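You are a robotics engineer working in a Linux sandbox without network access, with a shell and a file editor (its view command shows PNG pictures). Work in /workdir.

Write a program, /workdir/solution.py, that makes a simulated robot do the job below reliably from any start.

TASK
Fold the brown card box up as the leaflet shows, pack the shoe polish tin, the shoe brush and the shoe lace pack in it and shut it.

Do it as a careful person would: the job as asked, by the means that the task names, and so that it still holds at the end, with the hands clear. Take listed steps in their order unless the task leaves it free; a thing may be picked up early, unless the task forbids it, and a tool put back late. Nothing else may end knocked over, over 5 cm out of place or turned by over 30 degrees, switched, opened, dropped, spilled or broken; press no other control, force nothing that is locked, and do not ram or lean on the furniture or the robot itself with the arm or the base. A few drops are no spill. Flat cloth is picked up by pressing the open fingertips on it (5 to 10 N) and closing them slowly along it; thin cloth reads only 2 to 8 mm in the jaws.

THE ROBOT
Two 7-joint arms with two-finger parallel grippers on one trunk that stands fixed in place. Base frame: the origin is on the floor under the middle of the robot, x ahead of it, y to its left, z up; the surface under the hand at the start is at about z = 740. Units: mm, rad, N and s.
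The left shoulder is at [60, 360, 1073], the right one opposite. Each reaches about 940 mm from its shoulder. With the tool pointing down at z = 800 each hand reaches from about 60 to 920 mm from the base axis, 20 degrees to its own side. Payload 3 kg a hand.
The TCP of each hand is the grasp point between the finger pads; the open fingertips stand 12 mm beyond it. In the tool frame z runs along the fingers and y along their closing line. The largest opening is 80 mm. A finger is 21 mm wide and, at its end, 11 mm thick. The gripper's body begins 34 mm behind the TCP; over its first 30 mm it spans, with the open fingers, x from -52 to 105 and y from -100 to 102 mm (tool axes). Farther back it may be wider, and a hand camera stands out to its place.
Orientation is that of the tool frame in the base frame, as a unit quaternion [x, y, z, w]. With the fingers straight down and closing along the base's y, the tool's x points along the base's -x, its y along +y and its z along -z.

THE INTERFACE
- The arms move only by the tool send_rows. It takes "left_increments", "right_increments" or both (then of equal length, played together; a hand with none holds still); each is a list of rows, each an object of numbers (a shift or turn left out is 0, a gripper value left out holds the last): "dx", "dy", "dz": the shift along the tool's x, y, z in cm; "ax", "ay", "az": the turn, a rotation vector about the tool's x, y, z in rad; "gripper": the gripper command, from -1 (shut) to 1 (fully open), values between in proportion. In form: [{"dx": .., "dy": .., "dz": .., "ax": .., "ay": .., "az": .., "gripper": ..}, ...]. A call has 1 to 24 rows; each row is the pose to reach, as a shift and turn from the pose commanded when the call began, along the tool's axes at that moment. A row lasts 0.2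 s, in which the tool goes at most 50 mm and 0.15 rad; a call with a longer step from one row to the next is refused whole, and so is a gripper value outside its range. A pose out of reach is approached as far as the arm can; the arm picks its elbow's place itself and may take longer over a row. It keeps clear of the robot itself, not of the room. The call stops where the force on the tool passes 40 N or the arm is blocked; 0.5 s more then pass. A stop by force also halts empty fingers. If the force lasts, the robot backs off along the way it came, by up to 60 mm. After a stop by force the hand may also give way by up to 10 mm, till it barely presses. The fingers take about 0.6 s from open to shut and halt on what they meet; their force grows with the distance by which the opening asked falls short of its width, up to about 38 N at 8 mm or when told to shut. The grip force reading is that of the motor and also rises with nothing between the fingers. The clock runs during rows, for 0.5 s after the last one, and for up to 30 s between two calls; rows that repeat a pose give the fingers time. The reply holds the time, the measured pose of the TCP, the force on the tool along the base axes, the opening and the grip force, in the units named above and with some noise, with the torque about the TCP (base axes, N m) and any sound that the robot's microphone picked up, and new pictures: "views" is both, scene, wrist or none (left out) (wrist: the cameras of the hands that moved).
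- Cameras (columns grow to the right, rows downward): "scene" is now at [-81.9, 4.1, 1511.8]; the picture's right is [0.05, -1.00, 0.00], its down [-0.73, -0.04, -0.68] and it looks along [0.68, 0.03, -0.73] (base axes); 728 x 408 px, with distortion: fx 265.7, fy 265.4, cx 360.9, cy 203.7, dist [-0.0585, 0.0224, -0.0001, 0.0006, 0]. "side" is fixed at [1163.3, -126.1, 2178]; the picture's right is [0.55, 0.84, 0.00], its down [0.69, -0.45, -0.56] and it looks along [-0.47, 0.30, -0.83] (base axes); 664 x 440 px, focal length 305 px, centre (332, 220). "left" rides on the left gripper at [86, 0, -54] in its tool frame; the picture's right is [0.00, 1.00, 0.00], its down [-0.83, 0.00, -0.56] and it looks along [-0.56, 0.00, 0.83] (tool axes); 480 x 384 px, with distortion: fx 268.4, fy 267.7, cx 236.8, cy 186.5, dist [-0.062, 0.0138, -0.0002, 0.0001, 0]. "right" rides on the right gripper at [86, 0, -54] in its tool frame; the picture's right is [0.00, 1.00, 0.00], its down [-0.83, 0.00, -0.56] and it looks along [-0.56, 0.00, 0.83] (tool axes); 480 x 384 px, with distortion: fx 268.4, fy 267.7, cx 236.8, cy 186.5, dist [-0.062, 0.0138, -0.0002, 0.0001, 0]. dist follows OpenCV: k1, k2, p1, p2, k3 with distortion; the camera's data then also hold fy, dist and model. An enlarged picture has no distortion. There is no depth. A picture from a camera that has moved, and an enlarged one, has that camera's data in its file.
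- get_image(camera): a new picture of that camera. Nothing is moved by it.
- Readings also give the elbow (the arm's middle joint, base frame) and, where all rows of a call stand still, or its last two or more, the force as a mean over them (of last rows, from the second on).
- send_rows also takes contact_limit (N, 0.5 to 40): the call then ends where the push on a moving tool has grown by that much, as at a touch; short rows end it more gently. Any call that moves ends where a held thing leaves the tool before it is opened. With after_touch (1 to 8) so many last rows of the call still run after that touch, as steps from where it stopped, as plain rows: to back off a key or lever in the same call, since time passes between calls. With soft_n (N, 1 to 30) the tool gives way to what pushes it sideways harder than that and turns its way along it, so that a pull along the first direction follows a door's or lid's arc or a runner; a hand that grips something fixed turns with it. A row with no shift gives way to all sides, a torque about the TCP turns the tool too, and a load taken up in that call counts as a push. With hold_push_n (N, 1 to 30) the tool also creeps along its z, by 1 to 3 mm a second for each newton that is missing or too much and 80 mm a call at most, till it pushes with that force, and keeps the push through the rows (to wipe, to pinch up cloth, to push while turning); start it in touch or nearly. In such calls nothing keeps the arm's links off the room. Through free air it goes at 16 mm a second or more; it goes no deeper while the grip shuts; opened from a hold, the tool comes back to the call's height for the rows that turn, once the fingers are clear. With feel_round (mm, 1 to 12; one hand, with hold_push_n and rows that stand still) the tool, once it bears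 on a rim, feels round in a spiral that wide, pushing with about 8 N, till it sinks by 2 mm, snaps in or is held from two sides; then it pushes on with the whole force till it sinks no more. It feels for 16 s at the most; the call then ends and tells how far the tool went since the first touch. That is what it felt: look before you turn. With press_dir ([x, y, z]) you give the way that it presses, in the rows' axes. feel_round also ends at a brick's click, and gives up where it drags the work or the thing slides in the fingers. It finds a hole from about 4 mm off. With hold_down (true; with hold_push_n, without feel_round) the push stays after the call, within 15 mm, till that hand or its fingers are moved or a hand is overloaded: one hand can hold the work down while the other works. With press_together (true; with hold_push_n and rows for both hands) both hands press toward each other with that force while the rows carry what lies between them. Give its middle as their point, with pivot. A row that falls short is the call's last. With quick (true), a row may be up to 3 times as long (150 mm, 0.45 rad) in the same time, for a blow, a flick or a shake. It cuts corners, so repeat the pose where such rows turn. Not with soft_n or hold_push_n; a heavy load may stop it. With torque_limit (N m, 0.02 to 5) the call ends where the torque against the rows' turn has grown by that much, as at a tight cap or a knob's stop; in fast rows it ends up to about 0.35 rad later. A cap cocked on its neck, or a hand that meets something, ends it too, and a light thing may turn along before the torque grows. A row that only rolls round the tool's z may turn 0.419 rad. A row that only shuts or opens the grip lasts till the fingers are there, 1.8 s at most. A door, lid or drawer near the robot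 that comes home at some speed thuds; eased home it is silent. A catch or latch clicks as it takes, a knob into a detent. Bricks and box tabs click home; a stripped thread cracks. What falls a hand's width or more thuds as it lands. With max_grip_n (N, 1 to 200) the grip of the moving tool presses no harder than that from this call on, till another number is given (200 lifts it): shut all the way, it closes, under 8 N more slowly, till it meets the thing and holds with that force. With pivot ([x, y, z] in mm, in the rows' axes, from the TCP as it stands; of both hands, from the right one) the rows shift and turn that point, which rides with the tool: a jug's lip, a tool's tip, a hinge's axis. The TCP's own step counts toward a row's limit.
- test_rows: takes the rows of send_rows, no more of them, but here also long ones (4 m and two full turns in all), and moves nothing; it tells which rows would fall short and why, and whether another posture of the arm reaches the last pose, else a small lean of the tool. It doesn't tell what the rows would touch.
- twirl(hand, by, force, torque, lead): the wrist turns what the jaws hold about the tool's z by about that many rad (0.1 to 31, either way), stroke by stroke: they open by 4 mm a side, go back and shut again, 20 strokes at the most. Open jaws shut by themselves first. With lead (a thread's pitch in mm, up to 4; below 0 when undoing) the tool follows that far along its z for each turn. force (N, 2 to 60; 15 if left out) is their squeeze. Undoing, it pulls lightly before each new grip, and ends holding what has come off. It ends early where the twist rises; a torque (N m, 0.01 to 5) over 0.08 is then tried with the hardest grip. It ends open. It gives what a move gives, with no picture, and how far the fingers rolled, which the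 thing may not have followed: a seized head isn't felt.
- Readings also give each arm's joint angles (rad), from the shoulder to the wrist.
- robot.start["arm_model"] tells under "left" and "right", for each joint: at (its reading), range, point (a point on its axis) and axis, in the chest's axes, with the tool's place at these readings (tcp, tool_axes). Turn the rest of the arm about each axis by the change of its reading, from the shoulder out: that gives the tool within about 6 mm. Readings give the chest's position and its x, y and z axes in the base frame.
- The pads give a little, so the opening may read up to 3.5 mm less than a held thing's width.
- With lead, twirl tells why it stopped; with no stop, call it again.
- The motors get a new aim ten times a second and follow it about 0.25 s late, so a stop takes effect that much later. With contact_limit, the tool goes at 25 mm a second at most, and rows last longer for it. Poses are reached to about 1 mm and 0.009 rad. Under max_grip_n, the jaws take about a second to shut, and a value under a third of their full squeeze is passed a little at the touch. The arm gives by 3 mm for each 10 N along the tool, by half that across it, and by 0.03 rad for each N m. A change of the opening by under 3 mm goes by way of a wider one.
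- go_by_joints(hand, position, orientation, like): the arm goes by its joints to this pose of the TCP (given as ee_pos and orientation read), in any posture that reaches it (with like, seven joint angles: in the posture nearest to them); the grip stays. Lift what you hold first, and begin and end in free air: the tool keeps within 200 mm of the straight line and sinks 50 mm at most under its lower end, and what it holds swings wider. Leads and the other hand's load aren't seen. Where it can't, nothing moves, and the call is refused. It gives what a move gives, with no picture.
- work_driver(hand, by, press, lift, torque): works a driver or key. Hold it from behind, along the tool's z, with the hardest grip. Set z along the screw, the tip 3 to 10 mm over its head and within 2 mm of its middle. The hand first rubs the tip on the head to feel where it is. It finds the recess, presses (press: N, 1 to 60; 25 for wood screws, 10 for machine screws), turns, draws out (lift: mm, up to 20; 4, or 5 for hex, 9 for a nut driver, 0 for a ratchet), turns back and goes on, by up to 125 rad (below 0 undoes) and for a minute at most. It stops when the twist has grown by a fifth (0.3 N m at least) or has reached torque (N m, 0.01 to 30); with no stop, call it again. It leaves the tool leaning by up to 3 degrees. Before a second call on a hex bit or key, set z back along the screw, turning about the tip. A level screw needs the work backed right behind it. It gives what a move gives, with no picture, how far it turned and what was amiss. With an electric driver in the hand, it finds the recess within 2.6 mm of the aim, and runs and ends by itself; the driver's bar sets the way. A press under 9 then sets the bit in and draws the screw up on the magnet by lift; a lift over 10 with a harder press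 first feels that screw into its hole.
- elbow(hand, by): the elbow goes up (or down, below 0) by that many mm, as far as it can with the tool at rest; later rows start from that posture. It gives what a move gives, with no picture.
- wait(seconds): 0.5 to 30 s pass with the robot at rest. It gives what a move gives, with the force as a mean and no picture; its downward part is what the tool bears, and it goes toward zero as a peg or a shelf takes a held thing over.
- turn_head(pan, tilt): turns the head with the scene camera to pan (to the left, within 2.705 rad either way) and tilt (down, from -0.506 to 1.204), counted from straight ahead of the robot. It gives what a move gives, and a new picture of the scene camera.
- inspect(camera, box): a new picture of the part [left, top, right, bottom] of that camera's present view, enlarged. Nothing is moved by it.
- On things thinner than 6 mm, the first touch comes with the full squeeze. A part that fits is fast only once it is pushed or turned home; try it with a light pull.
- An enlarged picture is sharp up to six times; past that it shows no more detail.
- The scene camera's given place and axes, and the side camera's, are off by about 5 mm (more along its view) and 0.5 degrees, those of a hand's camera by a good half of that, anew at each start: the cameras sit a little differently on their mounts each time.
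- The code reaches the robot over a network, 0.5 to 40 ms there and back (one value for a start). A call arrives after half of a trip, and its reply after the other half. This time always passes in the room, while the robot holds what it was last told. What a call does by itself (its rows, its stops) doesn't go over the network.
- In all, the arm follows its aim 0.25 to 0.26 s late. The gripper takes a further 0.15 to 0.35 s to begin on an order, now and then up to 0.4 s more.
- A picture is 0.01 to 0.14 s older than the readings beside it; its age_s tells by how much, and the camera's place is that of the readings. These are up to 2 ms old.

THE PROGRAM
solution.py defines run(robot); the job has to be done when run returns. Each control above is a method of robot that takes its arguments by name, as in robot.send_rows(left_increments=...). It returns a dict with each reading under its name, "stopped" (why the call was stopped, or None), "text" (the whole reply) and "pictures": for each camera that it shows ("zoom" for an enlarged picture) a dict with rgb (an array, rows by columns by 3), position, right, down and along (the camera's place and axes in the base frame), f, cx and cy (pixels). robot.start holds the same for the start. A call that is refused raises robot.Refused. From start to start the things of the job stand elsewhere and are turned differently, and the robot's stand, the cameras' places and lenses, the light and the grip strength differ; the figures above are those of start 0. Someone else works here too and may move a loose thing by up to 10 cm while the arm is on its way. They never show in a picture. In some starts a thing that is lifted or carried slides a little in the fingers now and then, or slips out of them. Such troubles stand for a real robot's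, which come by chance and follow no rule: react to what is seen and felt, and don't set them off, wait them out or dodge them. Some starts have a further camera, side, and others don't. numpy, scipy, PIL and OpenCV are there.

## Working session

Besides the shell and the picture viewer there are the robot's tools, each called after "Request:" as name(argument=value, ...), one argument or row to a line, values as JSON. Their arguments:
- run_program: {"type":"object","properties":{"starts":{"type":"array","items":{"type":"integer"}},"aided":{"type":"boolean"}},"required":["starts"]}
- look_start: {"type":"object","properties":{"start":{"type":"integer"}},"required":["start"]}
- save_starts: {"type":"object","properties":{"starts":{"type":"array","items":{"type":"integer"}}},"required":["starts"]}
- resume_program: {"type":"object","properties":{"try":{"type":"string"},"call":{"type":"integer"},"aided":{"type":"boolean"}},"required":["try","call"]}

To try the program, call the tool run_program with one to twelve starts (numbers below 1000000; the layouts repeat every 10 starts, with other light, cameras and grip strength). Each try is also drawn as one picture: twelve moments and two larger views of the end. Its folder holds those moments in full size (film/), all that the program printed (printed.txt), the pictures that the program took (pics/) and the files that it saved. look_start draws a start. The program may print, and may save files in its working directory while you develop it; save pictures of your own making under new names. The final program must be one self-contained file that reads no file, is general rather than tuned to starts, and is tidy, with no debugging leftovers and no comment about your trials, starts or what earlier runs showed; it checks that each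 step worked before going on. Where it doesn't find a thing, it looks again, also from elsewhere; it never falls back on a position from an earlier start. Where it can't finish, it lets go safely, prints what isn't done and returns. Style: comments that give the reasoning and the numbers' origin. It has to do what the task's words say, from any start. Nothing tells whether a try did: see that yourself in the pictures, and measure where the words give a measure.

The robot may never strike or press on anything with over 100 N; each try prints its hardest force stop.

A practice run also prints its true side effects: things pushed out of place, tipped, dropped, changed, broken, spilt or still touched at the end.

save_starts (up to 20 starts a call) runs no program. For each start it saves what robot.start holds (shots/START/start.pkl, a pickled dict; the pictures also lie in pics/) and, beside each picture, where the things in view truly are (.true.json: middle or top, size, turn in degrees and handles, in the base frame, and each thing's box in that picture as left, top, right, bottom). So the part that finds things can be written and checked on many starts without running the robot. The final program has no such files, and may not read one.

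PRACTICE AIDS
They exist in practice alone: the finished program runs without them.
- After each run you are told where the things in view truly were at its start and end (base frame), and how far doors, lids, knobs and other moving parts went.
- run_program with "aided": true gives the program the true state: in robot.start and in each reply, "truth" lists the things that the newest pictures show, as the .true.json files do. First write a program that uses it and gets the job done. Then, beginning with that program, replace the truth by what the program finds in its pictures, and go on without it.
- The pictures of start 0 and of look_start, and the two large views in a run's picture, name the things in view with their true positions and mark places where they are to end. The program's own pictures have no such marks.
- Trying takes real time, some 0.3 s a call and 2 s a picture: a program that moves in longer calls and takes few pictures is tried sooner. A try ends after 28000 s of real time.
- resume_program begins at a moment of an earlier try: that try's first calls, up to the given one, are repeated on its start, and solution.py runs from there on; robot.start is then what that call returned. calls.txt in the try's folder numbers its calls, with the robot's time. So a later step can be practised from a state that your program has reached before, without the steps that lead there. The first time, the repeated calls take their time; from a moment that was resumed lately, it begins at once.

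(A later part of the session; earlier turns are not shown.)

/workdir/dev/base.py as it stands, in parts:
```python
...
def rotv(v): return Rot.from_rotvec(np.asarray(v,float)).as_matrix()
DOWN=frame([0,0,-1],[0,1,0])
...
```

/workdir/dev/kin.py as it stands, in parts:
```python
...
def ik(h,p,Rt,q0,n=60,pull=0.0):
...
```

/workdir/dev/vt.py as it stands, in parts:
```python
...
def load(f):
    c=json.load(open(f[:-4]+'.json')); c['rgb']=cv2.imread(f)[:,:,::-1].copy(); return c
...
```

```bash
cd /workdir; echo ------; cat dev/base.py; echo ------; cat dev/vt.py; echo -----; cat dev/e1.py; ls; ls runs
```

```text
------
import numpy as np, cv2, json, pickle
from scipy.spatial.transform import Rotation as Rot
np.set_printoptions(precision=1, suppress=True, linewidth=200)

def unit(v):
    v=np.asarray(v,float); return v/np.linalg.norm(v)
def frame(z, y):
    z=unit(z); y=np.asarray(y,float); y=unit(y-z*(y@z)); return np.column_stack([np.cross(y,z),y,z])
def rotv(v): return Rot.from_rotvec(np.asarray(v,float)).as_matrix()
DOWN=frame([0,0,-1],[0,1,0])

class Bot:
    def __init__(s, robot):
        s.r=robot; s.last=robot.start; s.log=[]
        s.cmd={h:s.meas(h) for h in ('left','right')}
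    def meas(s,h):
        return np.array(s.last[h+'_ee_pos'],float), Rot.from_quat(s.last[h+'_orientation']).as_matrix()
    def rows(s,h,poses):
        p0,R0=s.cmd[h]; out=[]
        for p,R,g in poses:
            d=R0.T@(p-p0)/10; a=Rot.from_matrix(R0.T@R).as_rotvec()
            row=dict(dx=d[0],dy=d[1],dz=d[2],ax=a[0],ay=a[1],az=a[2])
            if g is not None: row['gripper']=g/40-1
            out.append({k:float(v) for k,v in row.items()})
        return out
    def line(s,a,b,n):
        (p0,R0),(p1,R1)=a,b
        w=Rot.from_matrix(R0.T@R1).as_rotvec()
        return [(p0+(p1-p0)*k/n,R0@rotv(w*k/n)) for k in range(1,n+1)]
    def play(s,paths,**kw):
        n=max(len(p) for p in paths.values())
        paths={h:list(p)+[p[-1]]*(n-len(p)) for h,p in paths.items()}
        for i in range(0,n,24):
            args={h+'_increments':s.rows(h,p[i:i+24]) for h,p in paths.items()}
            k=dict(kw)
            if i+24<n: k.pop('views',None)
            s.last=s.r.send_rows(**args,**k)
            s.log.append({k:v for k,v in s.last.items() if k not in('pictures',)}); pickle.dump(s.log,open('log.pkl','wb'))
            notes=[l for l in s.last['text'].split('\n') if l.split(':')[0] not in s.last and 'joints allow' not in l]
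            if notes: print('   NOTE',len(s.log),notes)
            if s.last['stopped'] or 'out of reach' in s.last['text']:
                for h in paths: s.cmd[h]=s.meas(h)
                break
            for h,p in paths.items(): s.cmd[h]=p[i:i+24][-1][:2]
            if 'hold_push_n' in kw:
                for h in paths:
                    p,R=s.cmd[h]; z=R[:,2]
                    s.cmd[h]=(p+z*((s.meas(h)[0]-p)@z+0.45*max(0,-np.array(s.last[h+'_contact_force'])@z)),R)
        return s.last
    def go(s,step=35,turn=0.13,views=None,**kw):
        t={h:kw.pop(h) for h in ('left','right') if h in kw}
        n=1
        for h,(p,R,*g) in t.items():
            p0,R0=s.cmd[h]
            n=max(n,int(np.ceil(np.linalg.norm(np.array(p)-p0)/step)),int(np.ceil(Rot.from_matrix(R0.T@R).magnitude()/turn)))
        paths={h:[(a,b,g[0] if g else None) for a,b in s.line(s.cmd[h],(np.array(p,float),R),n)] for h,(p,R,*g) in t.items()}
        if views: kw['views']=views
        return s.play(paths,**kw)

SHORT={'left':'L','right':'R','front':'f','back':'b','wall':'W','outer':'o','inner':'i','ear':'E','top':'t','lid':'Lid','wing':'w','tuck':'tuck','flap':''}
def truth(r,only=None):
    out=[]
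    for t in r.get('truth',[]):
        n=t['name']
        if 'now' in t: out.append(''.join(SHORT[w] for w in n.split()[3:])+'=%.0f'%t['now'])
        elif n=='brown card box': out.insert(0,'box%s yaw%.0f tilt%s'%(t['centre'],t['yaw'],t['tilt']))
    if only: out=[o for o in out if o.split('=')[0] in only or o.startswith('box')]
    return ' '.join(sorted(out))
def proj(c,P):
    d=np.asarray(P,float)-c['position']; z=d@c['along']
    return np.array([c['f']*(d@c['right'])/z+c['cx'],c['f']*(d@c['down'])/z+c['cy']])
def snap(b,tag,P=(630,0,790),cam='scene',w=125):
    c=b.r.start['pictures'].get(cam) or b.cams[cam]
    u=proj(c,P); h=w*c['rgb'].shape[0]/c['rgb'].shape[1]
    r=b.r.inspect(camera=cam,box=[int(u[0]-w/2),int(u[1]-h/2),int(u[0]+w/2),int(u[1]+h/2)])
    b.n=getattr(b,'n',0)+1
    cv2.imwrite('s%02d_%s.png'%(b.n,tag),r['pictures']['zoom']['rgb'][:,:,::-1])
    print(tag,truth(r,getattr(b,'only',None)))
def show(b,h,tag=''):
    r=b.last
    print(tag,h,'pos',np.array(r[h+'_ee_pos']),'F',np.array(r.get(h+'_mean force',r[h+'_contact_force'])),'gap',r[h+'_finger_gap'],'T',r[h+'_torque'])
------
import numpy as np, cv2, json
def load(f):
    c=json.load(open(f[:-4]+'.json')); c['rgb']=cv2.imread(f)[:,:,::-1].copy(); return c
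def project(c,P):
    d=np.asarray(P,float)-np.array(c['position'])
    z=d@np.array(c['along']); x=d@np.array(c['right'])/z; y=d@np.array(c['down'])/z
    if 'dist' in c:
        k1,k2,p1,p2,k3=c['dist']; r2=x*x+y*y; k=1+k1*r2+k2*r2*r2+k3*r2**3
        x,y=x*k+2*p1*x*y+p2*(r2+2*x*x), y*k+p1*(r2+2*y*y)+2*p2*x*y
    u=np.stack([c['f']*x+c['cx'],c.get('fy',c['f'])*y+c['cy']],-1)
    u[z<=0]=-1e4
    return u
def ortho(cs,x0,x1,y0,y1,z,s):
    xs=np.arange(x1,x0,-1/s); ys=np.arange(y1,y0,-1/s)
    X,Y=np.meshgrid(xs,ys,indexing='ij'); P=np.stack([X,Y,np.full_like(X,z)],-1)
    out=np.zeros(X.shape+(3,),np.uint8)
    for c in cs:
        u=project(c,P).astype(np.float32); h,w=c['rgb'].shape[:2]
        ok=(u[...,0]>=0)&(u[...,0]<=w-1)&(u[...,1]>=0)&(u[...,1]<=h-1)
        im=cv2.remap(c['rgb'],u[...,0],u[...,1],cv2.INTER_LINEAR)
        out[ok]=im[ok]
    return out
-----
def run(robot):
    b=Bot(robot); b.only=['fW','RfE']
    C=np.array([613,-2,740.])
    RL=rotv([0,0,-1.5708])@DOWN
    RF=frame([0,0,-1],[0,-1,0])
    RH=frame([1,0,-0.15],[0,-1,0])
    b.go(left=(C+[0,10,100],RL,0),right=([450,-330,900],rotv([0,0,1.57])@DOWN,0))
    b.go(left=(C+[30,0,15],RL,0),right=([430,-300,850],frame([0.5,0,-1],[0,-1,0]),0))
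    b.go(right=([430,-300,760],RH,0))
    show(b,'right')
    b.play({'left':[(C+[30,0,15],RL,0)]*6},hold_push_n=8); show(b,'left')
    p=b.cmd['left'][0]
    b.go(left=(p+[-35,0,0],RL,0),step=4,hold_push_n=8); show(b,'left')
    snap(b,'drag')
    b.go(left=(p+[-35,0,40],RL,0)); show(b,'left')
    box=[t for t in b.r.get_image(camera='scene')['truth'] if t['name']=='brown card box'][0]
    C=np.array(box['centre'])-[0,0,1]
    b.go(left=(C+[25,50,30],RF,0))
    b.go(left=(C+[25,50,16],RF,0))
    b.play({'left':[(C+[25,50,16],RF,0)]*8},hold_push_n=20,hold_down=True); show(b,'left')
    b.go(right=(C+[-140,-50,-15],RH,0)); show(b,'right')
    b.go(right=(C+[-98,-50,-15],RH,0)); show(b,'right')
    for z in (-5,0,10,20):
        b.go(right=(C+[-98,-50,z],RH,0),step=4);b.last=robot.wait(seconds=2); show(b,'right',z); snap(b,'z%d'%z)
    b.go(right=(C+[-98,-50,-15],RH,0),step=10)
    snap(b,'back')
    b.go(right=(C+[-98,-50,15],RH,0),step=10)
    for u in (-80,-62,-50,-35,-20):
        b.go(right=(C+[u,-50,25],RH,0),step=4);b.last=robot.wait(seconds=2); show(b,'right',u)
        snap(b,'u%d'%u)
        b.go(right=(C+[-100,-50,15],RH,0),step=10)
        snap(b,'back')
    robot.wait(seconds=20); snap(b,'20s')
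dev
pics
runs
shots
solution.py
start0
002_start0
003_start9
004_start9
005_start9
006_start9
007_start9
008_start9
009_start9
010_start9
011_start9
012_start9
```

```bash
cd /workdir; cat dev/kin.py; cat dev/mont.py; ls shots/9 shots/9/pics; cat shots/9/pics/*left*.true.json | head -100
```

```text
import numpy as np, pickle
from scipy.spatial.transform import Rotation as Rot
S=pickle.load(open('/workdir/shots/0/start.pkl','rb'))
CH=np.array([0,0,1073.])
def fk(h,q):
    m=S['arm_model'][h]; R=np.eye(3); t=np.zeros(3); pts=[];axs=[]
    for i in range(7):
        p=np.array(m['point'][i]); a=np.array(m['axis'][i]); a/=np.linalg.norm(a)
        pts.append(R@p+t+CH); axs.append(R@a)
        Ri=Rot.from_rotvec(a*(q[i]-m['at'][i])).as_matrix()
        t=t+R@(p-Ri@p); R=R@Ri
    return R@np.array(m['tcp'])+t+CH, R@np.array(m['tool_axes']).T, np.array(pts), np.array(axs)
def ik(h,p,Rt,q0,n=60,pull=0.0):
    m=S['arm_model'][h]; rg=np.array(m['range']); q=np.array(q0,float)
    for _ in range(n):
        P,R,pts,axs=fk(h,q)
        e=np.r_[(p-P)/300,Rot.from_matrix(Rt@R.T).as_rotvec()]
        J=np.vstack([np.cross(axs,P-pts).T/300,axs.T])
        Ji=J.T@np.linalg.inv(J@J.T+1e-3*np.eye(6))
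        dq=Ji@e+pull*(np.eye(7)-Ji@J)@(rg.mean(1)-q)
        q=np.clip(q+dq*min(1,0.3/max(1e-9,abs(dq).max())),rg[:,0],rg[:,1])
        if np.linalg.norm(e)<1e-4: break
    return q,np.linalg.norm(e[:3])*300,np.linalg.norm(e[3:])
import sys,glob
from PIL import Image, ImageDraw
def mont(files,cols,out,scale=1.0):
    ims=[Image.open(f).convert('RGB') for f in files]
    ims=[i.resize((int(i.width*scale),int(i.height*scale)),Image.LANCZOS) for i in ims]
    w=max(i.width for i in ims);h=max(i.height for i in ims)
    rows=(len(ims)+cols-1)//cols
    W=Image.new('RGB',(w*cols,h*rows))
    for k,i in enumerate(ims):
        ImageDraw.Draw(i).text((3,3),files[k].split('/')[-1],fill=(255,255,0))
        W.paste(i,((k%cols)*w,(k//cols)*h))
    W.save(out)
if __name__=='__main__':
    mont(sys.argv[3:],int(sys.argv[1]),'/tmp/m.png',float(sys.argv[2]))
shots/9:
pics
start.pkl

shots/9/pics:
000_left.json
000_left.png
000_left.true.json
000_right.json
000_right.png
000_right.true.json
000_scene.json
000_scene.png
000_scene.true.json
000_side.json
000_side.png
000_side.true.json
{"time_s": 0.0, "things": [{"name": "brown card box", "centre": [613.0, -2.0, 741.0], "size": [161.0, 97.0, 2.0], "yaw": -90.0, "tilt": 0, "foot_top_z": [740.0, 742.0], "box": [25, 77, 147, 142]}, {"name": "shoe polish tin", "centre": [624.0, 334.0, 749.0], "size": [50.0, 50.0, 19.0], "yaw": -86.0, "tilt": 0, "foot_top_z": [740.0, 759.0], "box": [293, 103, 328, 138]}, {"name": "brown card box inside", "top": [617.0, -2.0, 742.0], "size": [122.0, 71.0], "yaw": -90.0}, {"name": "shoe brush", "centre": [615.0, -334.0, 751.0], "size": [80.0, 26.0, 23.0], "yaw": -88.0, "tilt": 0, "foot_top_z": [740.0, 763.0]}, {"name": "shoe lace pack", "centre": [728.0, -262.0, 749.0], "size": [60.0, 30.0, 18.0], "yaw": -78.0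, "tilt": 0, "foot_top_z": [740.0, 758.0], "box": [-16, 171, -10, 183]}, {"name": "brown card box right front ear", "centre": [541.0, -101.0, 741.0], "handles": [[544.0, -117.0, 741.0]], "moves": "turns", "axis": [-1.0, 0.0, 0.0], "pivot": [538.0, -80.0, 741.0], "now": -0.0, "shut_open": [90.0, 0.0], "box": [-12, 42, 29, 80]}, {"name": "brown card box right inner wall", "centre": [614.0, -165.0, 741.0], "handles": [[614.0, -183.0, 741.0]], "moves": "turns", "axis": [-1.0, 0.0, 0.0], "pivot": [614.0, -139.0, 741.0], "now": -0.0, "shut_open": [90.0, 0.0], "box": [-16, 83, 19, 141]}, {"name": "brown card box right wall top", "centre": [614.0, -137.0, 741.0], "moves": "turns", "axis": [-1.0, 0.0, 0.0], "pivot": [614.0, -135.0, 741.0], "now": -0.0, "shut_open": [90.0, 0.0], "box": [-10, 83, 21, 141]}, {"name": "brown card box left inner wall", "centre": [613.0, 161.0, 741.0], "handles": [[613.0, 179.0, 741.0]], "moves": "turns", "axis": [1.0, 0.0, 0.0], "pivot": [613.0, 136.0, 741.0], "now": -0.0, "shut_open": [90.0, 0.0], "box": [174, 79, 213, 140]}, {"name": "brown card box right outer wall", "centre": [613.0, -109.0, 741.0], "moves": "turns", "axis": [-1.0, 0.0, 0.0], "pivot": [613.0, -83.0, 741.0], "now": -0.0, "shut_open": [90.0, 0.0], "box": [-9, 79, 52, 143]}, {"name": "brown card box left wall top", "centre": [613.0, 134.0, 741.0], "moves": "turns", "axis": [1.0, 0.0, 0.0], "pivot": [613.0, 131.0, 741.0], "now": -0.0, "shut_open": [90.0, 0.0], "box": [171, 79, 182, 140]}, {"name": "brown card box left outer wall", "centre": [613.0, 105.0, 741.0], "moves": "turns", "axis": [1.0, 0.0, 0.0], "pivot": [613.0, 79.0, 741.0], "now": -0.0, "shut_open": [90.0, 0.0], "box": [134, 77, 180, 142]}, {"name": "brown card box left front ear", "centre": [540.0, 97.0, 741.0], "handles":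 [[544.0, 113.0, 741.0]], "moves": "turns", "axis": [1.0, 0.0, 0.0], "pivot": [538.0, 76.0, 741.0], "now": -0.0, "shut_open": [90.0, 0.0], "box": [125, 39, 164, 78]}, {"name": "brown card box left back ear", "centre": [686.0, 98.0, 741.0], "handles": [[682.0, 113.0, 741.0]], "moves": "turns", "axis": [1.0, 0.0, 0.0], "pivot": [688.0, 77.0, 741.0], "now": 0.0, "shut_open": [90.0, 0.0], "box": [145, 142, 175, 168]}, {"name": "brown card box front wall", "centre": [539.0, -2.0, 741.0], "moves": "turns", "axis": [0.0, 1.0, 0.0], "pivot": [565.0, -2.0, 741.0], "now": 0.0, "shut_open": [90.0, 0.0], "box": [11, 38, 134, 82]}, {"name": "brown card box right back ear", "centre": [686.0, -101.0, 741.0], "handles": [[682.0, -117.0, 741.0]], "moves": "turns", "axis": [-1.0, 0.0, 0.0], "pivot": [688.0, -80.0, 741.0], "now": 0.0, "shut_open": [90.0, 0.0], "box": [28, 143, 63, 169]}]}
```

View /workdir/start0/pics/000_scene.png

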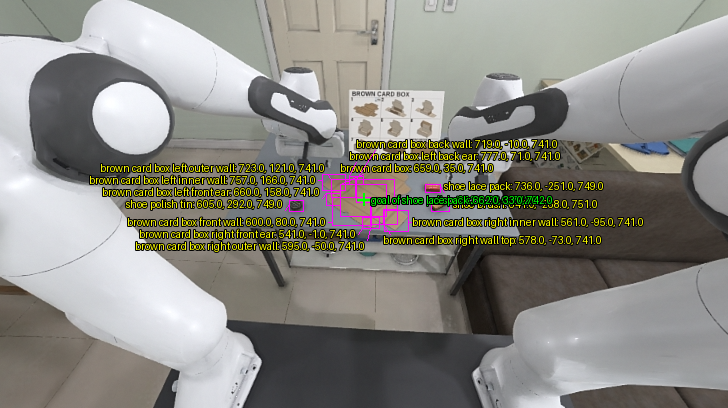

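```bash
cd /workdir; ls runs/012_start9 runs/012_start9/* | head -80; ls pics; python3 - <<'E'
import pickle,json,glob
for s in range(10):
    S=pickle.load(open(f'shots/{s}/start.pkl','rb'))
    th={}
    for f in glob.glob(f'shots/{s}/pics/*.true.json'):
        for t in json.load(open(f))['things']: th[t['name']]=t
    print(s,S['left_ee_pos'],S['right_ee_pos'],list(S['pictures']),[ (n.split()[-1],th[n]['centre'],th[n]['yaw']) for n in ('brown card box','shoe polish tin','shoe brush','shoe lace pack') if n in th], [n for n in th if 'box' not in n and 'shoe' not in n])
E
```

```text
runs/012_start9/calls.txt
runs/012_start9/film.png
runs/012_start9/log.pkl
runs/012_start9/printed.txt
runs/012_start9/s01_drag.png
runs/012_start9/s02_z-5.png
runs/012_start9/s03_z0.png
runs/012_start9/s04_z10.png
runs/012_start9/s05_z20.png
runs/012_start9/s06_back.png
runs/012_start9/s07_u-80.png
runs/012_start9/s08_back.png
runs/012_start9/s09_u-62.png
runs/012_start9/s10_back.png
runs/012_start9/s11_u-50.png
runs/012_start9/s12_back.png
runs/012_start9/s13_u-35.png
runs/012_start9/s14_back.png
runs/012_start9/s15_u-20.png
runs/012_start9/s16_back.png
runs/012_start9/s17_20s.png
runs/012_start9/solution.py

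runs/012_start9:
calls.txt
film
film.png
log.pkl
pics
printed.txt
s01_drag.png
s02_z-5.png
s03_z0.png
s04_z10.png
s05_z20.png
s06_back.png
s07_u-80.png
s08_back.png
s09_u-62.png
s10_back.png
s11_u-50.png
s12_back.png
s13_u-35.png
s14_back.png
s15_u-20.png
s16_back.png
s17_20s.png
solution.py

runs/012_start9/film:
00_0s.png
01_6s.png
02_13s.png
03_20s.png
04_26s.png
05_34s.png
06_44s.png
07_51s.png
08_58s.png
09_64s.png
10_99s.png
11_99s.png

runs/012_start9/pics:
000_left.json
000_left.png
000_right.json
000_right.png
000_scene.json
000_scene.png
000_side.json
000_side.png
008_zoom.json
008_zoom.png
010_scene.json
010_scene.png
020_zoom.json
020_zoom.png
023_zoom.json
023_zoom.png
0 [576.1, 190.8, 985.3] [510.7, -265.4, 1008.6] ['scene', 'right', 'left', 'side'] [('box', [659.0, 35.0, 741.0], -127.0), ('tin', [605.0, 292.0, 749.0], -121.0), ('brush', [641.0, -268.0, 751.0], -54.0), ('pack', [736.0, -251.0, 749.0], -92.0)] []
1 [502.9, 163.8, 1053.7] [555.5, -307.2, 1020.9] ['scene', 'right', 'left', 'side'] [('box', [640.0, 74.0, 741.0], -71.0), ('tin', [625.0, 293.0, 749.0], -71.0), ('brush', [624.0, -272.0, 751.0], -96.0), ('pack', [733.0, -318.0, 749.0], -86.0)] []
2 [609.0, 244.7, 1006.4] [478.3, -227.6, 1021.5] ['scene', 'right', 'left', 'side'] [('box', [638.0, 65.0, 741.0], -61.0), ('tin', [667.0, 319.0, 749.0], -68.0), ('brush', [610.0, -318.0, 751.0], -91.0), ('pack', [732.0, -312.0, 749.0], -77.0)] []
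3 [489.4, 167.0, 1016.6] [513.3, -182.0, 1022.4] ['scene', 'right', 'left', 'side'] [('box', [647.0, 76.0, 741.0], -110.0), ('tin', [619.0, 326.0, 749.0], -111.0), ('brush', [657.0, -292.0, 751.0], -103.0), ('pack', [726.0, -321.0, 749.0], -86.0)] []
4 [488.4, 242.2, 1000.4] [555.4, -259.2, 973.4] ['scene', 'right', 'left', 'side'] [('box', [645.0, 62.0, 741.0], -66.0), ('tin', [640.0, 306.0, 749.0], -111.0), ('brush', [627.0, -278.0, 751.0], -88.0), ('pack', [725.0, -288.0, 749.0], -90.0)] []
5 [514.5, 148.6, 1067.9] [490.8, -226.4, 1029.3] ['scene', 'right', 'left', 'side'] [('box', [631.0, -54.0, 741.0], -103.0), ('tin', [666.0, 297.0, 749.0], -101.0), ('brush', [619.0, -309.0, 751.0], -75.0), ('pack', [727.0, -329.0, 749.0], -82.0)] []
6 [560.6, 240.1, 1017.4] [560.6, -331.4, 1009.1] ['scene', 'right', 'left', 'side'] [('box', [654.0, 24.0, 741.0], -62.0), ('tin', [661.0, 277.0, 749.0], -99.0), ('brush', [640.0, -274.0, 751.0], -59.0), ('pack', [740.0, -285.0, 749.0], -90.0)] []
7 [641.1, 229.1, 1064.8] [521.2, -313.6, 998.7] ['scene', 'right', 'left', 'side'] [('box', [633.0, -49.0, 741.0], -105.0), ('tin', [669.0, 330.0, 749.0], -91.0), ('brush', [623.0, -312.0, 751.0], -101.0), ('pack', [736.0, -328.0, 749.0], -91.0)] []
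8 [601.7, 194.5, 1008.1] [525.1, -324.9, 1072.3] ['scene', 'right', 'left', 'side'] [('box', [655.0, -27.0, 741.0], -118.0), ('tin', [656.0, 278.0, 749.0], -76.0), ('brush', [648.0, -281.0, 751.0], -78.0), ('pack', [722.0, -268.0, 749.0], -69.0)] []
9 [567.8, 224.0, 1081.8] [472.6, -250.6, 1028.2] ['scene', 'right', 'left', 'side'] [('box', [613.0, -2.0, 741.0], -90.0), ('tin', [624.0, 334.0, 749.0], -86.0), ('brush', [615.0, -334.0, 751.0], -88.0), ('pack', [728.0, -262.0, 749.0], -78.0)] []
```

View /workdir/runs/012_start9/film.png

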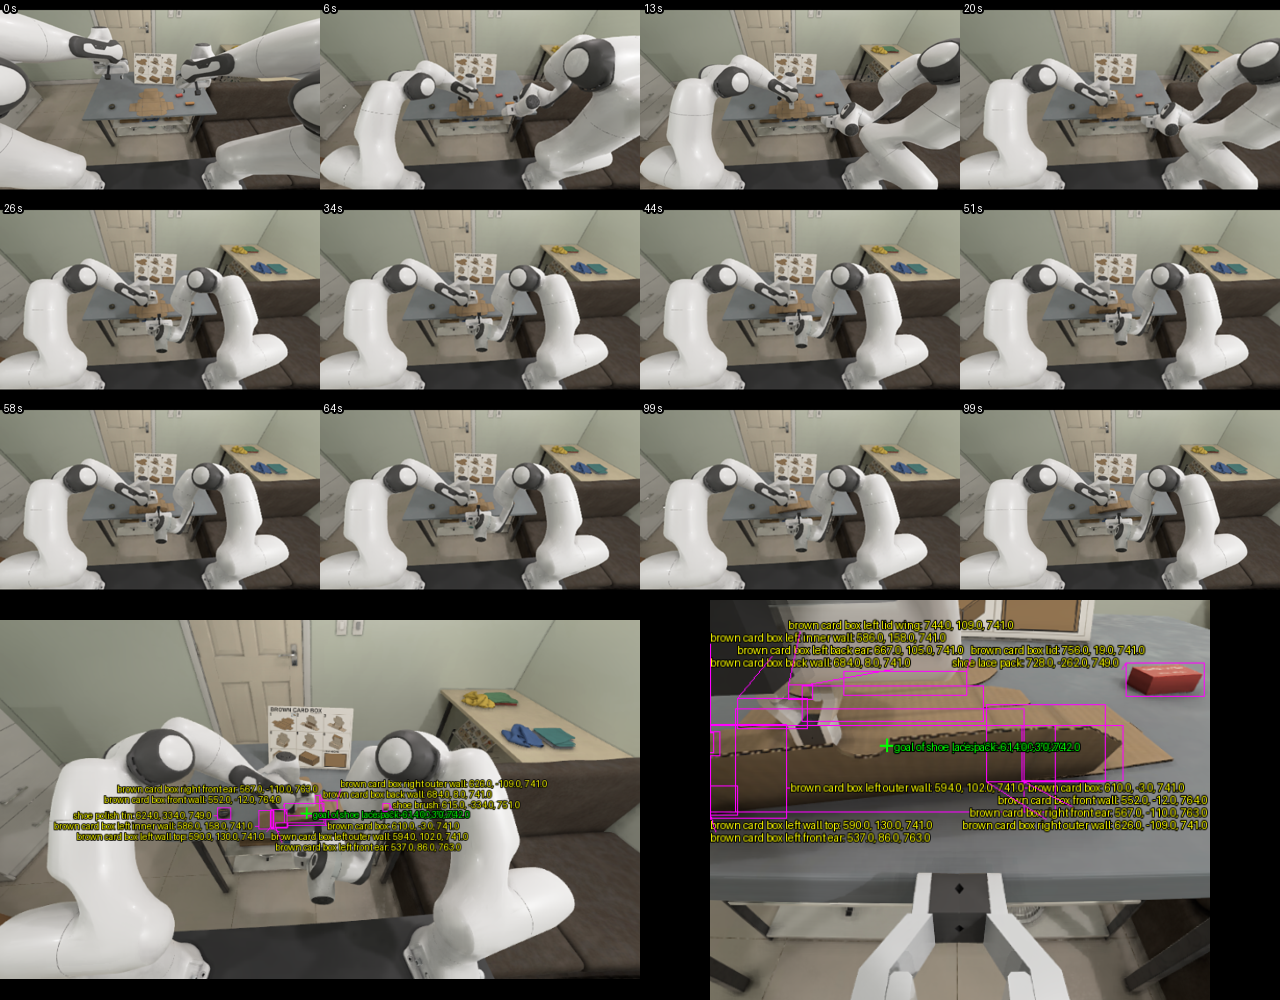

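```bash
cd /workdir; cat runs/012_start9/printed.txt | cut -c1-220 | head -70; python3 dev/mont.py 3 0.6 runs/012_start9/s0[159]*.png runs/012_start9/s1[357]*.png
```

```text
 right pos [ 430.1 -299.7  811.4] F [-0.7  0.2  0.1] gap 0.0 T [0.01, -0.02, 0.01]
 left pos [643.3  -2.7 753.9] F [-1.6  0.5  7.1] gap 0.0 T [-0.01, 0.04, 0.02]
 left pos [610.1  -1.7 753.9] F [ 2.1 -0.1  6.4] gap 0.0 T [0.01, -0.02, -0.03]
drag RfE=0 box[588.0, -2.0, 741.0] yaw-90 tilt0 fW=0
 left pos [607.7  -2.7 787.5] F [-0.4  0.1  0. ] gap 0.0 T [0.01, -0.01, 0.0]
 left pos [613.6  46.9 753.7] F [-4.7  2.9 17.9] gap 0.0 T [0.03, 0.11, -0.01]
 right pos [446.7 -62.  728. ] F [-0.9  0.2  0.4] gap 0.0 T [0.02, 0.0, 0.01]
 right pos [490.2 -52.9 726.3] F [ 0.  -0.5  0.6] gap 0.0 T [0.02, 0.02, 0.02]
-5 right pos [489.6 -52.3 736. ] F [ 0.  -0.2 -0.9] gap 0.0 T [-0.01, -0.01, 0.0]
z-5 RfE=0 box[589.0, -3.0, 741.0] yaw-90 tilt0 fW=7
0 right pos [489.7 -52.4 741.3] F [-0.6 -0.1 -2.8] gap 0.0 T [-0.05, 0.03, 0.01]
z0 RfE=0 box[589.0, -3.0, 741.0] yaw-90 tilt0 fW=14
10 right pos [490.  -52.4 751. ] F [-1.  -0.  -2.3] gap 0.0 T [0.02, 0.02, 0.02]
z10 RfE=0 box[590.0, -3.0, 741.0] yaw-89 tilt0 fW=27
20 right pos [489.  -52.6 760.8] F [-1.1 -0.1 -1.4] gap 0.0 T [-0.03, 0.01, -0.01]
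z20 RfE=0 box[590.0, -3.0, 741.0] yaw-89 tilt0 fW=37
back RfE=0 box[590.0, -3.0, 741.0] yaw-89 tilt0 fW=17
-80 right pos [507.1 -52.5 766.2] F [-2.   0.1 -0.6] gap 0.0 T [0.0, -0.02, -0.02]
u-80 RfE=0 box[591.0, -3.0, 741.0] yaw-89 tilt0 fW=58
back RfE=0 box[591.0, -3.0, 741.0] yaw-89 tilt0 fW=31
-62 right pos [525.6 -52.1 766.1] F [-2.   0.  -1.4] gap 0.0 T [-0.02, 0.02, 0.0]
u-62 RfE=0 box[591.0, -4.0, 741.0] yaw-89 tilt0 fW=84
back RfE=0 box[591.0, -4.0, 741.0] yaw-89 tilt0 fW=45
-50 right pos [536.5 -53.1 765.7] F [-4.6 -1.9 -1.6] gap 0.0 T [-0.05, 0.07, 0.03]
u-50 RfE=0 box[593.0, -4.0, 741.0] yaw-88 tilt0 fW=100
back RfE=0 box[593.0, -4.0, 741.0] yaw-88 tilt0 fW=54
-35 right pos [547.4 -51.8 765.9] F [-11.6  -0.2   1.5] gap 0.0 T [-0.14, 0.31, -0.39]
u-35 RfE=0 box[597.0, -5.0, 741.0] yaw-85 tilt0 fW=117
back RfE=0 box[597.0, -5.0, 741.0] yaw-85 tilt0 fW=65
-20 right pos [548.  -51.  763.3] F [-4.5 -0.3  3.7] gap 0.0 T [-0.02, 0.27, 0.05]
u-20 RfE=0 box[610.0, -3.0, 741.0] yaw-82 tilt0 fW=83
back RfE=0 box[610.0, -3.0, 741.0] yaw-81 tilt0 fW=65
20s RfE=0 box[610.0, -3.0, 741.0] yaw-81 tilt0 fW=65
```

View /tmp/m.png

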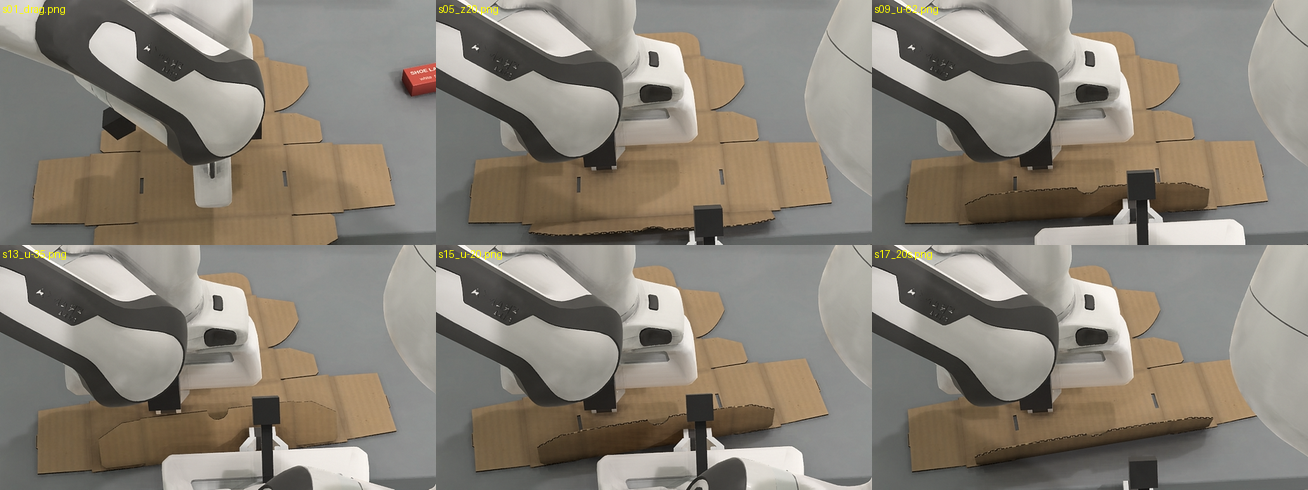

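```bash
cd /workdir; cat > /tmp/k.py <<'E'
import sys; sys.path.insert(0,'dev')
from kin import *
from base import *
np.set_printoptions(precision=2)
print(S['arm_model']['left']['range'])
L=pickle.load(open('runs/012_start9/log.pkl','rb'))
for l in L[:9]: print(l['left_joint angles'],l['left_orientation'],l['right_joint angles'],l['right_orientation'])
for h,s in(('left',1),('right',-1)):
  for sg in (1,-1):
    q=np.array(S[h+'_joint angles'])
    for psi in range(0,211,30):
        R=rotv([0,0,np.radians(psi*sg)])@DOWN
        q,e,er=ik(h,np.array([610,s*50,760.]),R,q)
        print(h,psi*sg,q,round(e,1),round(er,2))
E
python3 /tmp/k.py
```

```text
[[-2.86234, 2.86234], [-1.72788, 1.72788], [-2.86234, 2.86234], [0.10472, 3.03687], [-2.86234, 2.86234], [-0.57596, 3.12414], [-3.64774, 2.07694]]
[0.283, 0.653, 0.309, 1.787, -0.284, 0.744, -0.829] [0.708, 0.706, 0.003, 0.0] [0.234, -0.14, -0.166, 2.749, -0.044, 0.532, -1.464] [-0.707, 0.707, 0.001, -0.001]
[0.328, 0.899, 0.258, 1.592, -0.325, 0.691, -0.824] [0.706, 0.708, 0.002, 0.001] [-0.021, 0.079, 0.063, 2.625, -2.574, 0.031, -0.536] [0.973, 0.001, 0.231, -0.003]
[0.328, 0.899, 0.258, 1.592, -0.326, 0.691, -0.822] [0.706, 0.708, 0.002, 0.001] [-1.21, 0.452, 1.18, 2.864, -2.845, 0.833, -0.571] [0.906, -0.001, 0.424, 0.003]
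[0.326, 0.904, 0.262, 1.585, -0.323, 0.693, -0.827] [0.706, 0.708, 0.001, 0.001] [-1.211, 0.452, 1.18, 2.866, -2.848, 0.833, -0.569] [0.905, -0.001, 0.425, 0.003]
[0.335, 0.834, 0.26, 1.724, -0.335, 0.623, -0.78] [0.706, 0.708, 0.001, 0.001] [-1.211, 0.452, 1.18, 2.866, -2.848, 0.833, -0.569] [0.905, -0.001, 0.425, 0.003]
[0.319, 0.761, 0.284, 1.756, -0.316, 0.674, -0.791] [0.706, 0.708, -0.001, -0.002] [-1.211, 0.452, 1.18, 2.866, -2.848, 0.833, -0.569] [0.905, -0.001, 0.425, 0.003]
[-0.003, 0.831, 0.539, 1.819, -0.658, 0.675, -2.22] [1.0, 0.0, 0.003, -0.001] [-1.211, 0.452, 1.18, 2.866, -2.848, 0.833, -0.569] [0.905, -0.001, 0.425, 0.003]
[0.01, 0.86, 0.522, 1.803, -0.67, 0.66, -2.21] [1.0, 0.002, 0.002, -0.001] [-1.211, 0.452, 1.18, 2.866, -2.848, 0.833, -0.569] [0.905, -0.001, 0.425, 0.003]
[0.01, 0.866, 0.524, 1.798, -0.67, 0.66, -2.213] [1.0, 0.001, 0.002, 0.001] [-1.211, 0.452, 1.18, 2.866, -2.848, 0.833, -0.569] [0.905, -0.001, 0.425, 0.003]
left 0 [ 0.39  0.74  0.12  1.86 -0.16  0.55  0.62] 0.0 0.0
left 30 [ 0.49  0.74  0.03  1.86 -0.03  0.55  1.06] 0.0 0.0
left 60 [ 0.59  0.74 -0.07  1.86  0.1   0.55  1.5 ] 0.0 0.0
left 90 [ 0.69  0.75 -0.17  1.85  0.22  0.56  1.94] 0.0 0.0
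left 120 [ 1.2   0.94 -0.73  1.8   0.89  0.76  2.08] 0.0 0.0
left 150 [ 1.55  1.51 -1.3   1.75  1.56  1.3   2.08] 0.1 0.35
left 180 [ 1.56  1.52 -1.31  1.75  1.57  1.31  2.08] 0.2 0.87
left 210 [ 1.56  1.52 -1.31  1.76  1.57  1.31  2.08] 0.3 1.4
left 0 [ 0.39  0.74  0.12  1.86 -0.16  0.55  0.62] 0.0 0.0
left -30 [ 0.29  0.75  0.22  1.85 -0.29  0.57  0.17] 0.0 0.0
left -60 [ 0.19  0.77  0.32  1.84 -0.41  0.59 -0.27] 0.0 0.0
left -90 [ 0.1   0.8   0.42  1.84 -0.53  0.62 -0.73] 0.0 0.0
left -120 [ 0.02  0.83  0.51  1.83 -0.64  0.65 -1.19] 0.0 0.0
left -150 [-0.06  0.87  0.59  1.82 -0.74  0.69 -1.65] 0.0 0.0
left -180 [-0.13  0.91  0.67  1.81 -0.83  0.73 -2.13] 0.0 0.0
left -210 [-0.19  0.96  0.75  1.8  -0.91  0.78 -2.61] 0.0 0.0
right 0 [ 0.36  0.74  0.16  1.86 -0.2   0.56  0.64] 0.0 0.0
right 30 [ 0.26  0.76  0.26  1.85 -0.33  0.57  0.2 ] 0.0 0.0
right 60 [ 0.16  0.78  0.35  1.84 -0.45  0.6  -0.25] 0.0 0.0
right 90 [ 0.08  0.81  0.45  1.83 -0.56  0.63 -0.7 ] 0.0 0.0
right 120 [-0.01  0.84  0.54  1.82 -0.67  0.66 -1.17] 0.0 0.0
right 150 [-0.08  0.88  0.62  1.81 -0.77  0.7  -1.64] 0.0 0.0
right 180 [-0.15  0.93  0.7   1.8  -0.86  0.75 -2.12] 0.0 0.0
right 210 [-0.2   0.97  0.77  1.79 -0.94  0.79 -2.6 ] 0.0 0.0
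right 0 [ 0.36  0.74  0.16  1.86 -0.2   0.56  0.64] 0.0 0.0
right -30 [ 0.45  0.74  0.06  1.86 -0.07  0.55  1.09] 0.0 0.0
right -60 [ 0.56  0.74 -0.04  1.86  0.05  0.55  1.53] 0.0 0.0
right -90 [ 0.66  0.74 -0.14  1.86  0.18  0.56  1.97] 0.0 0.0
right -120 [ 1.2   0.94 -0.73  1.8   0.89  0.76  2.08] 0.0 0.0
right -150 [ 1.55  1.51 -1.3   1.75  1.56  1.3   2.08] 0.1 0.35
right -180 [ 1.56  1.52 -1.31  1.75  1.57  1.31  2.08] 0.2 0.87
right -210 [ 1.56  1.52 -1.31  1.76  1.57  1.31  2.08] 0.3 1.4
```

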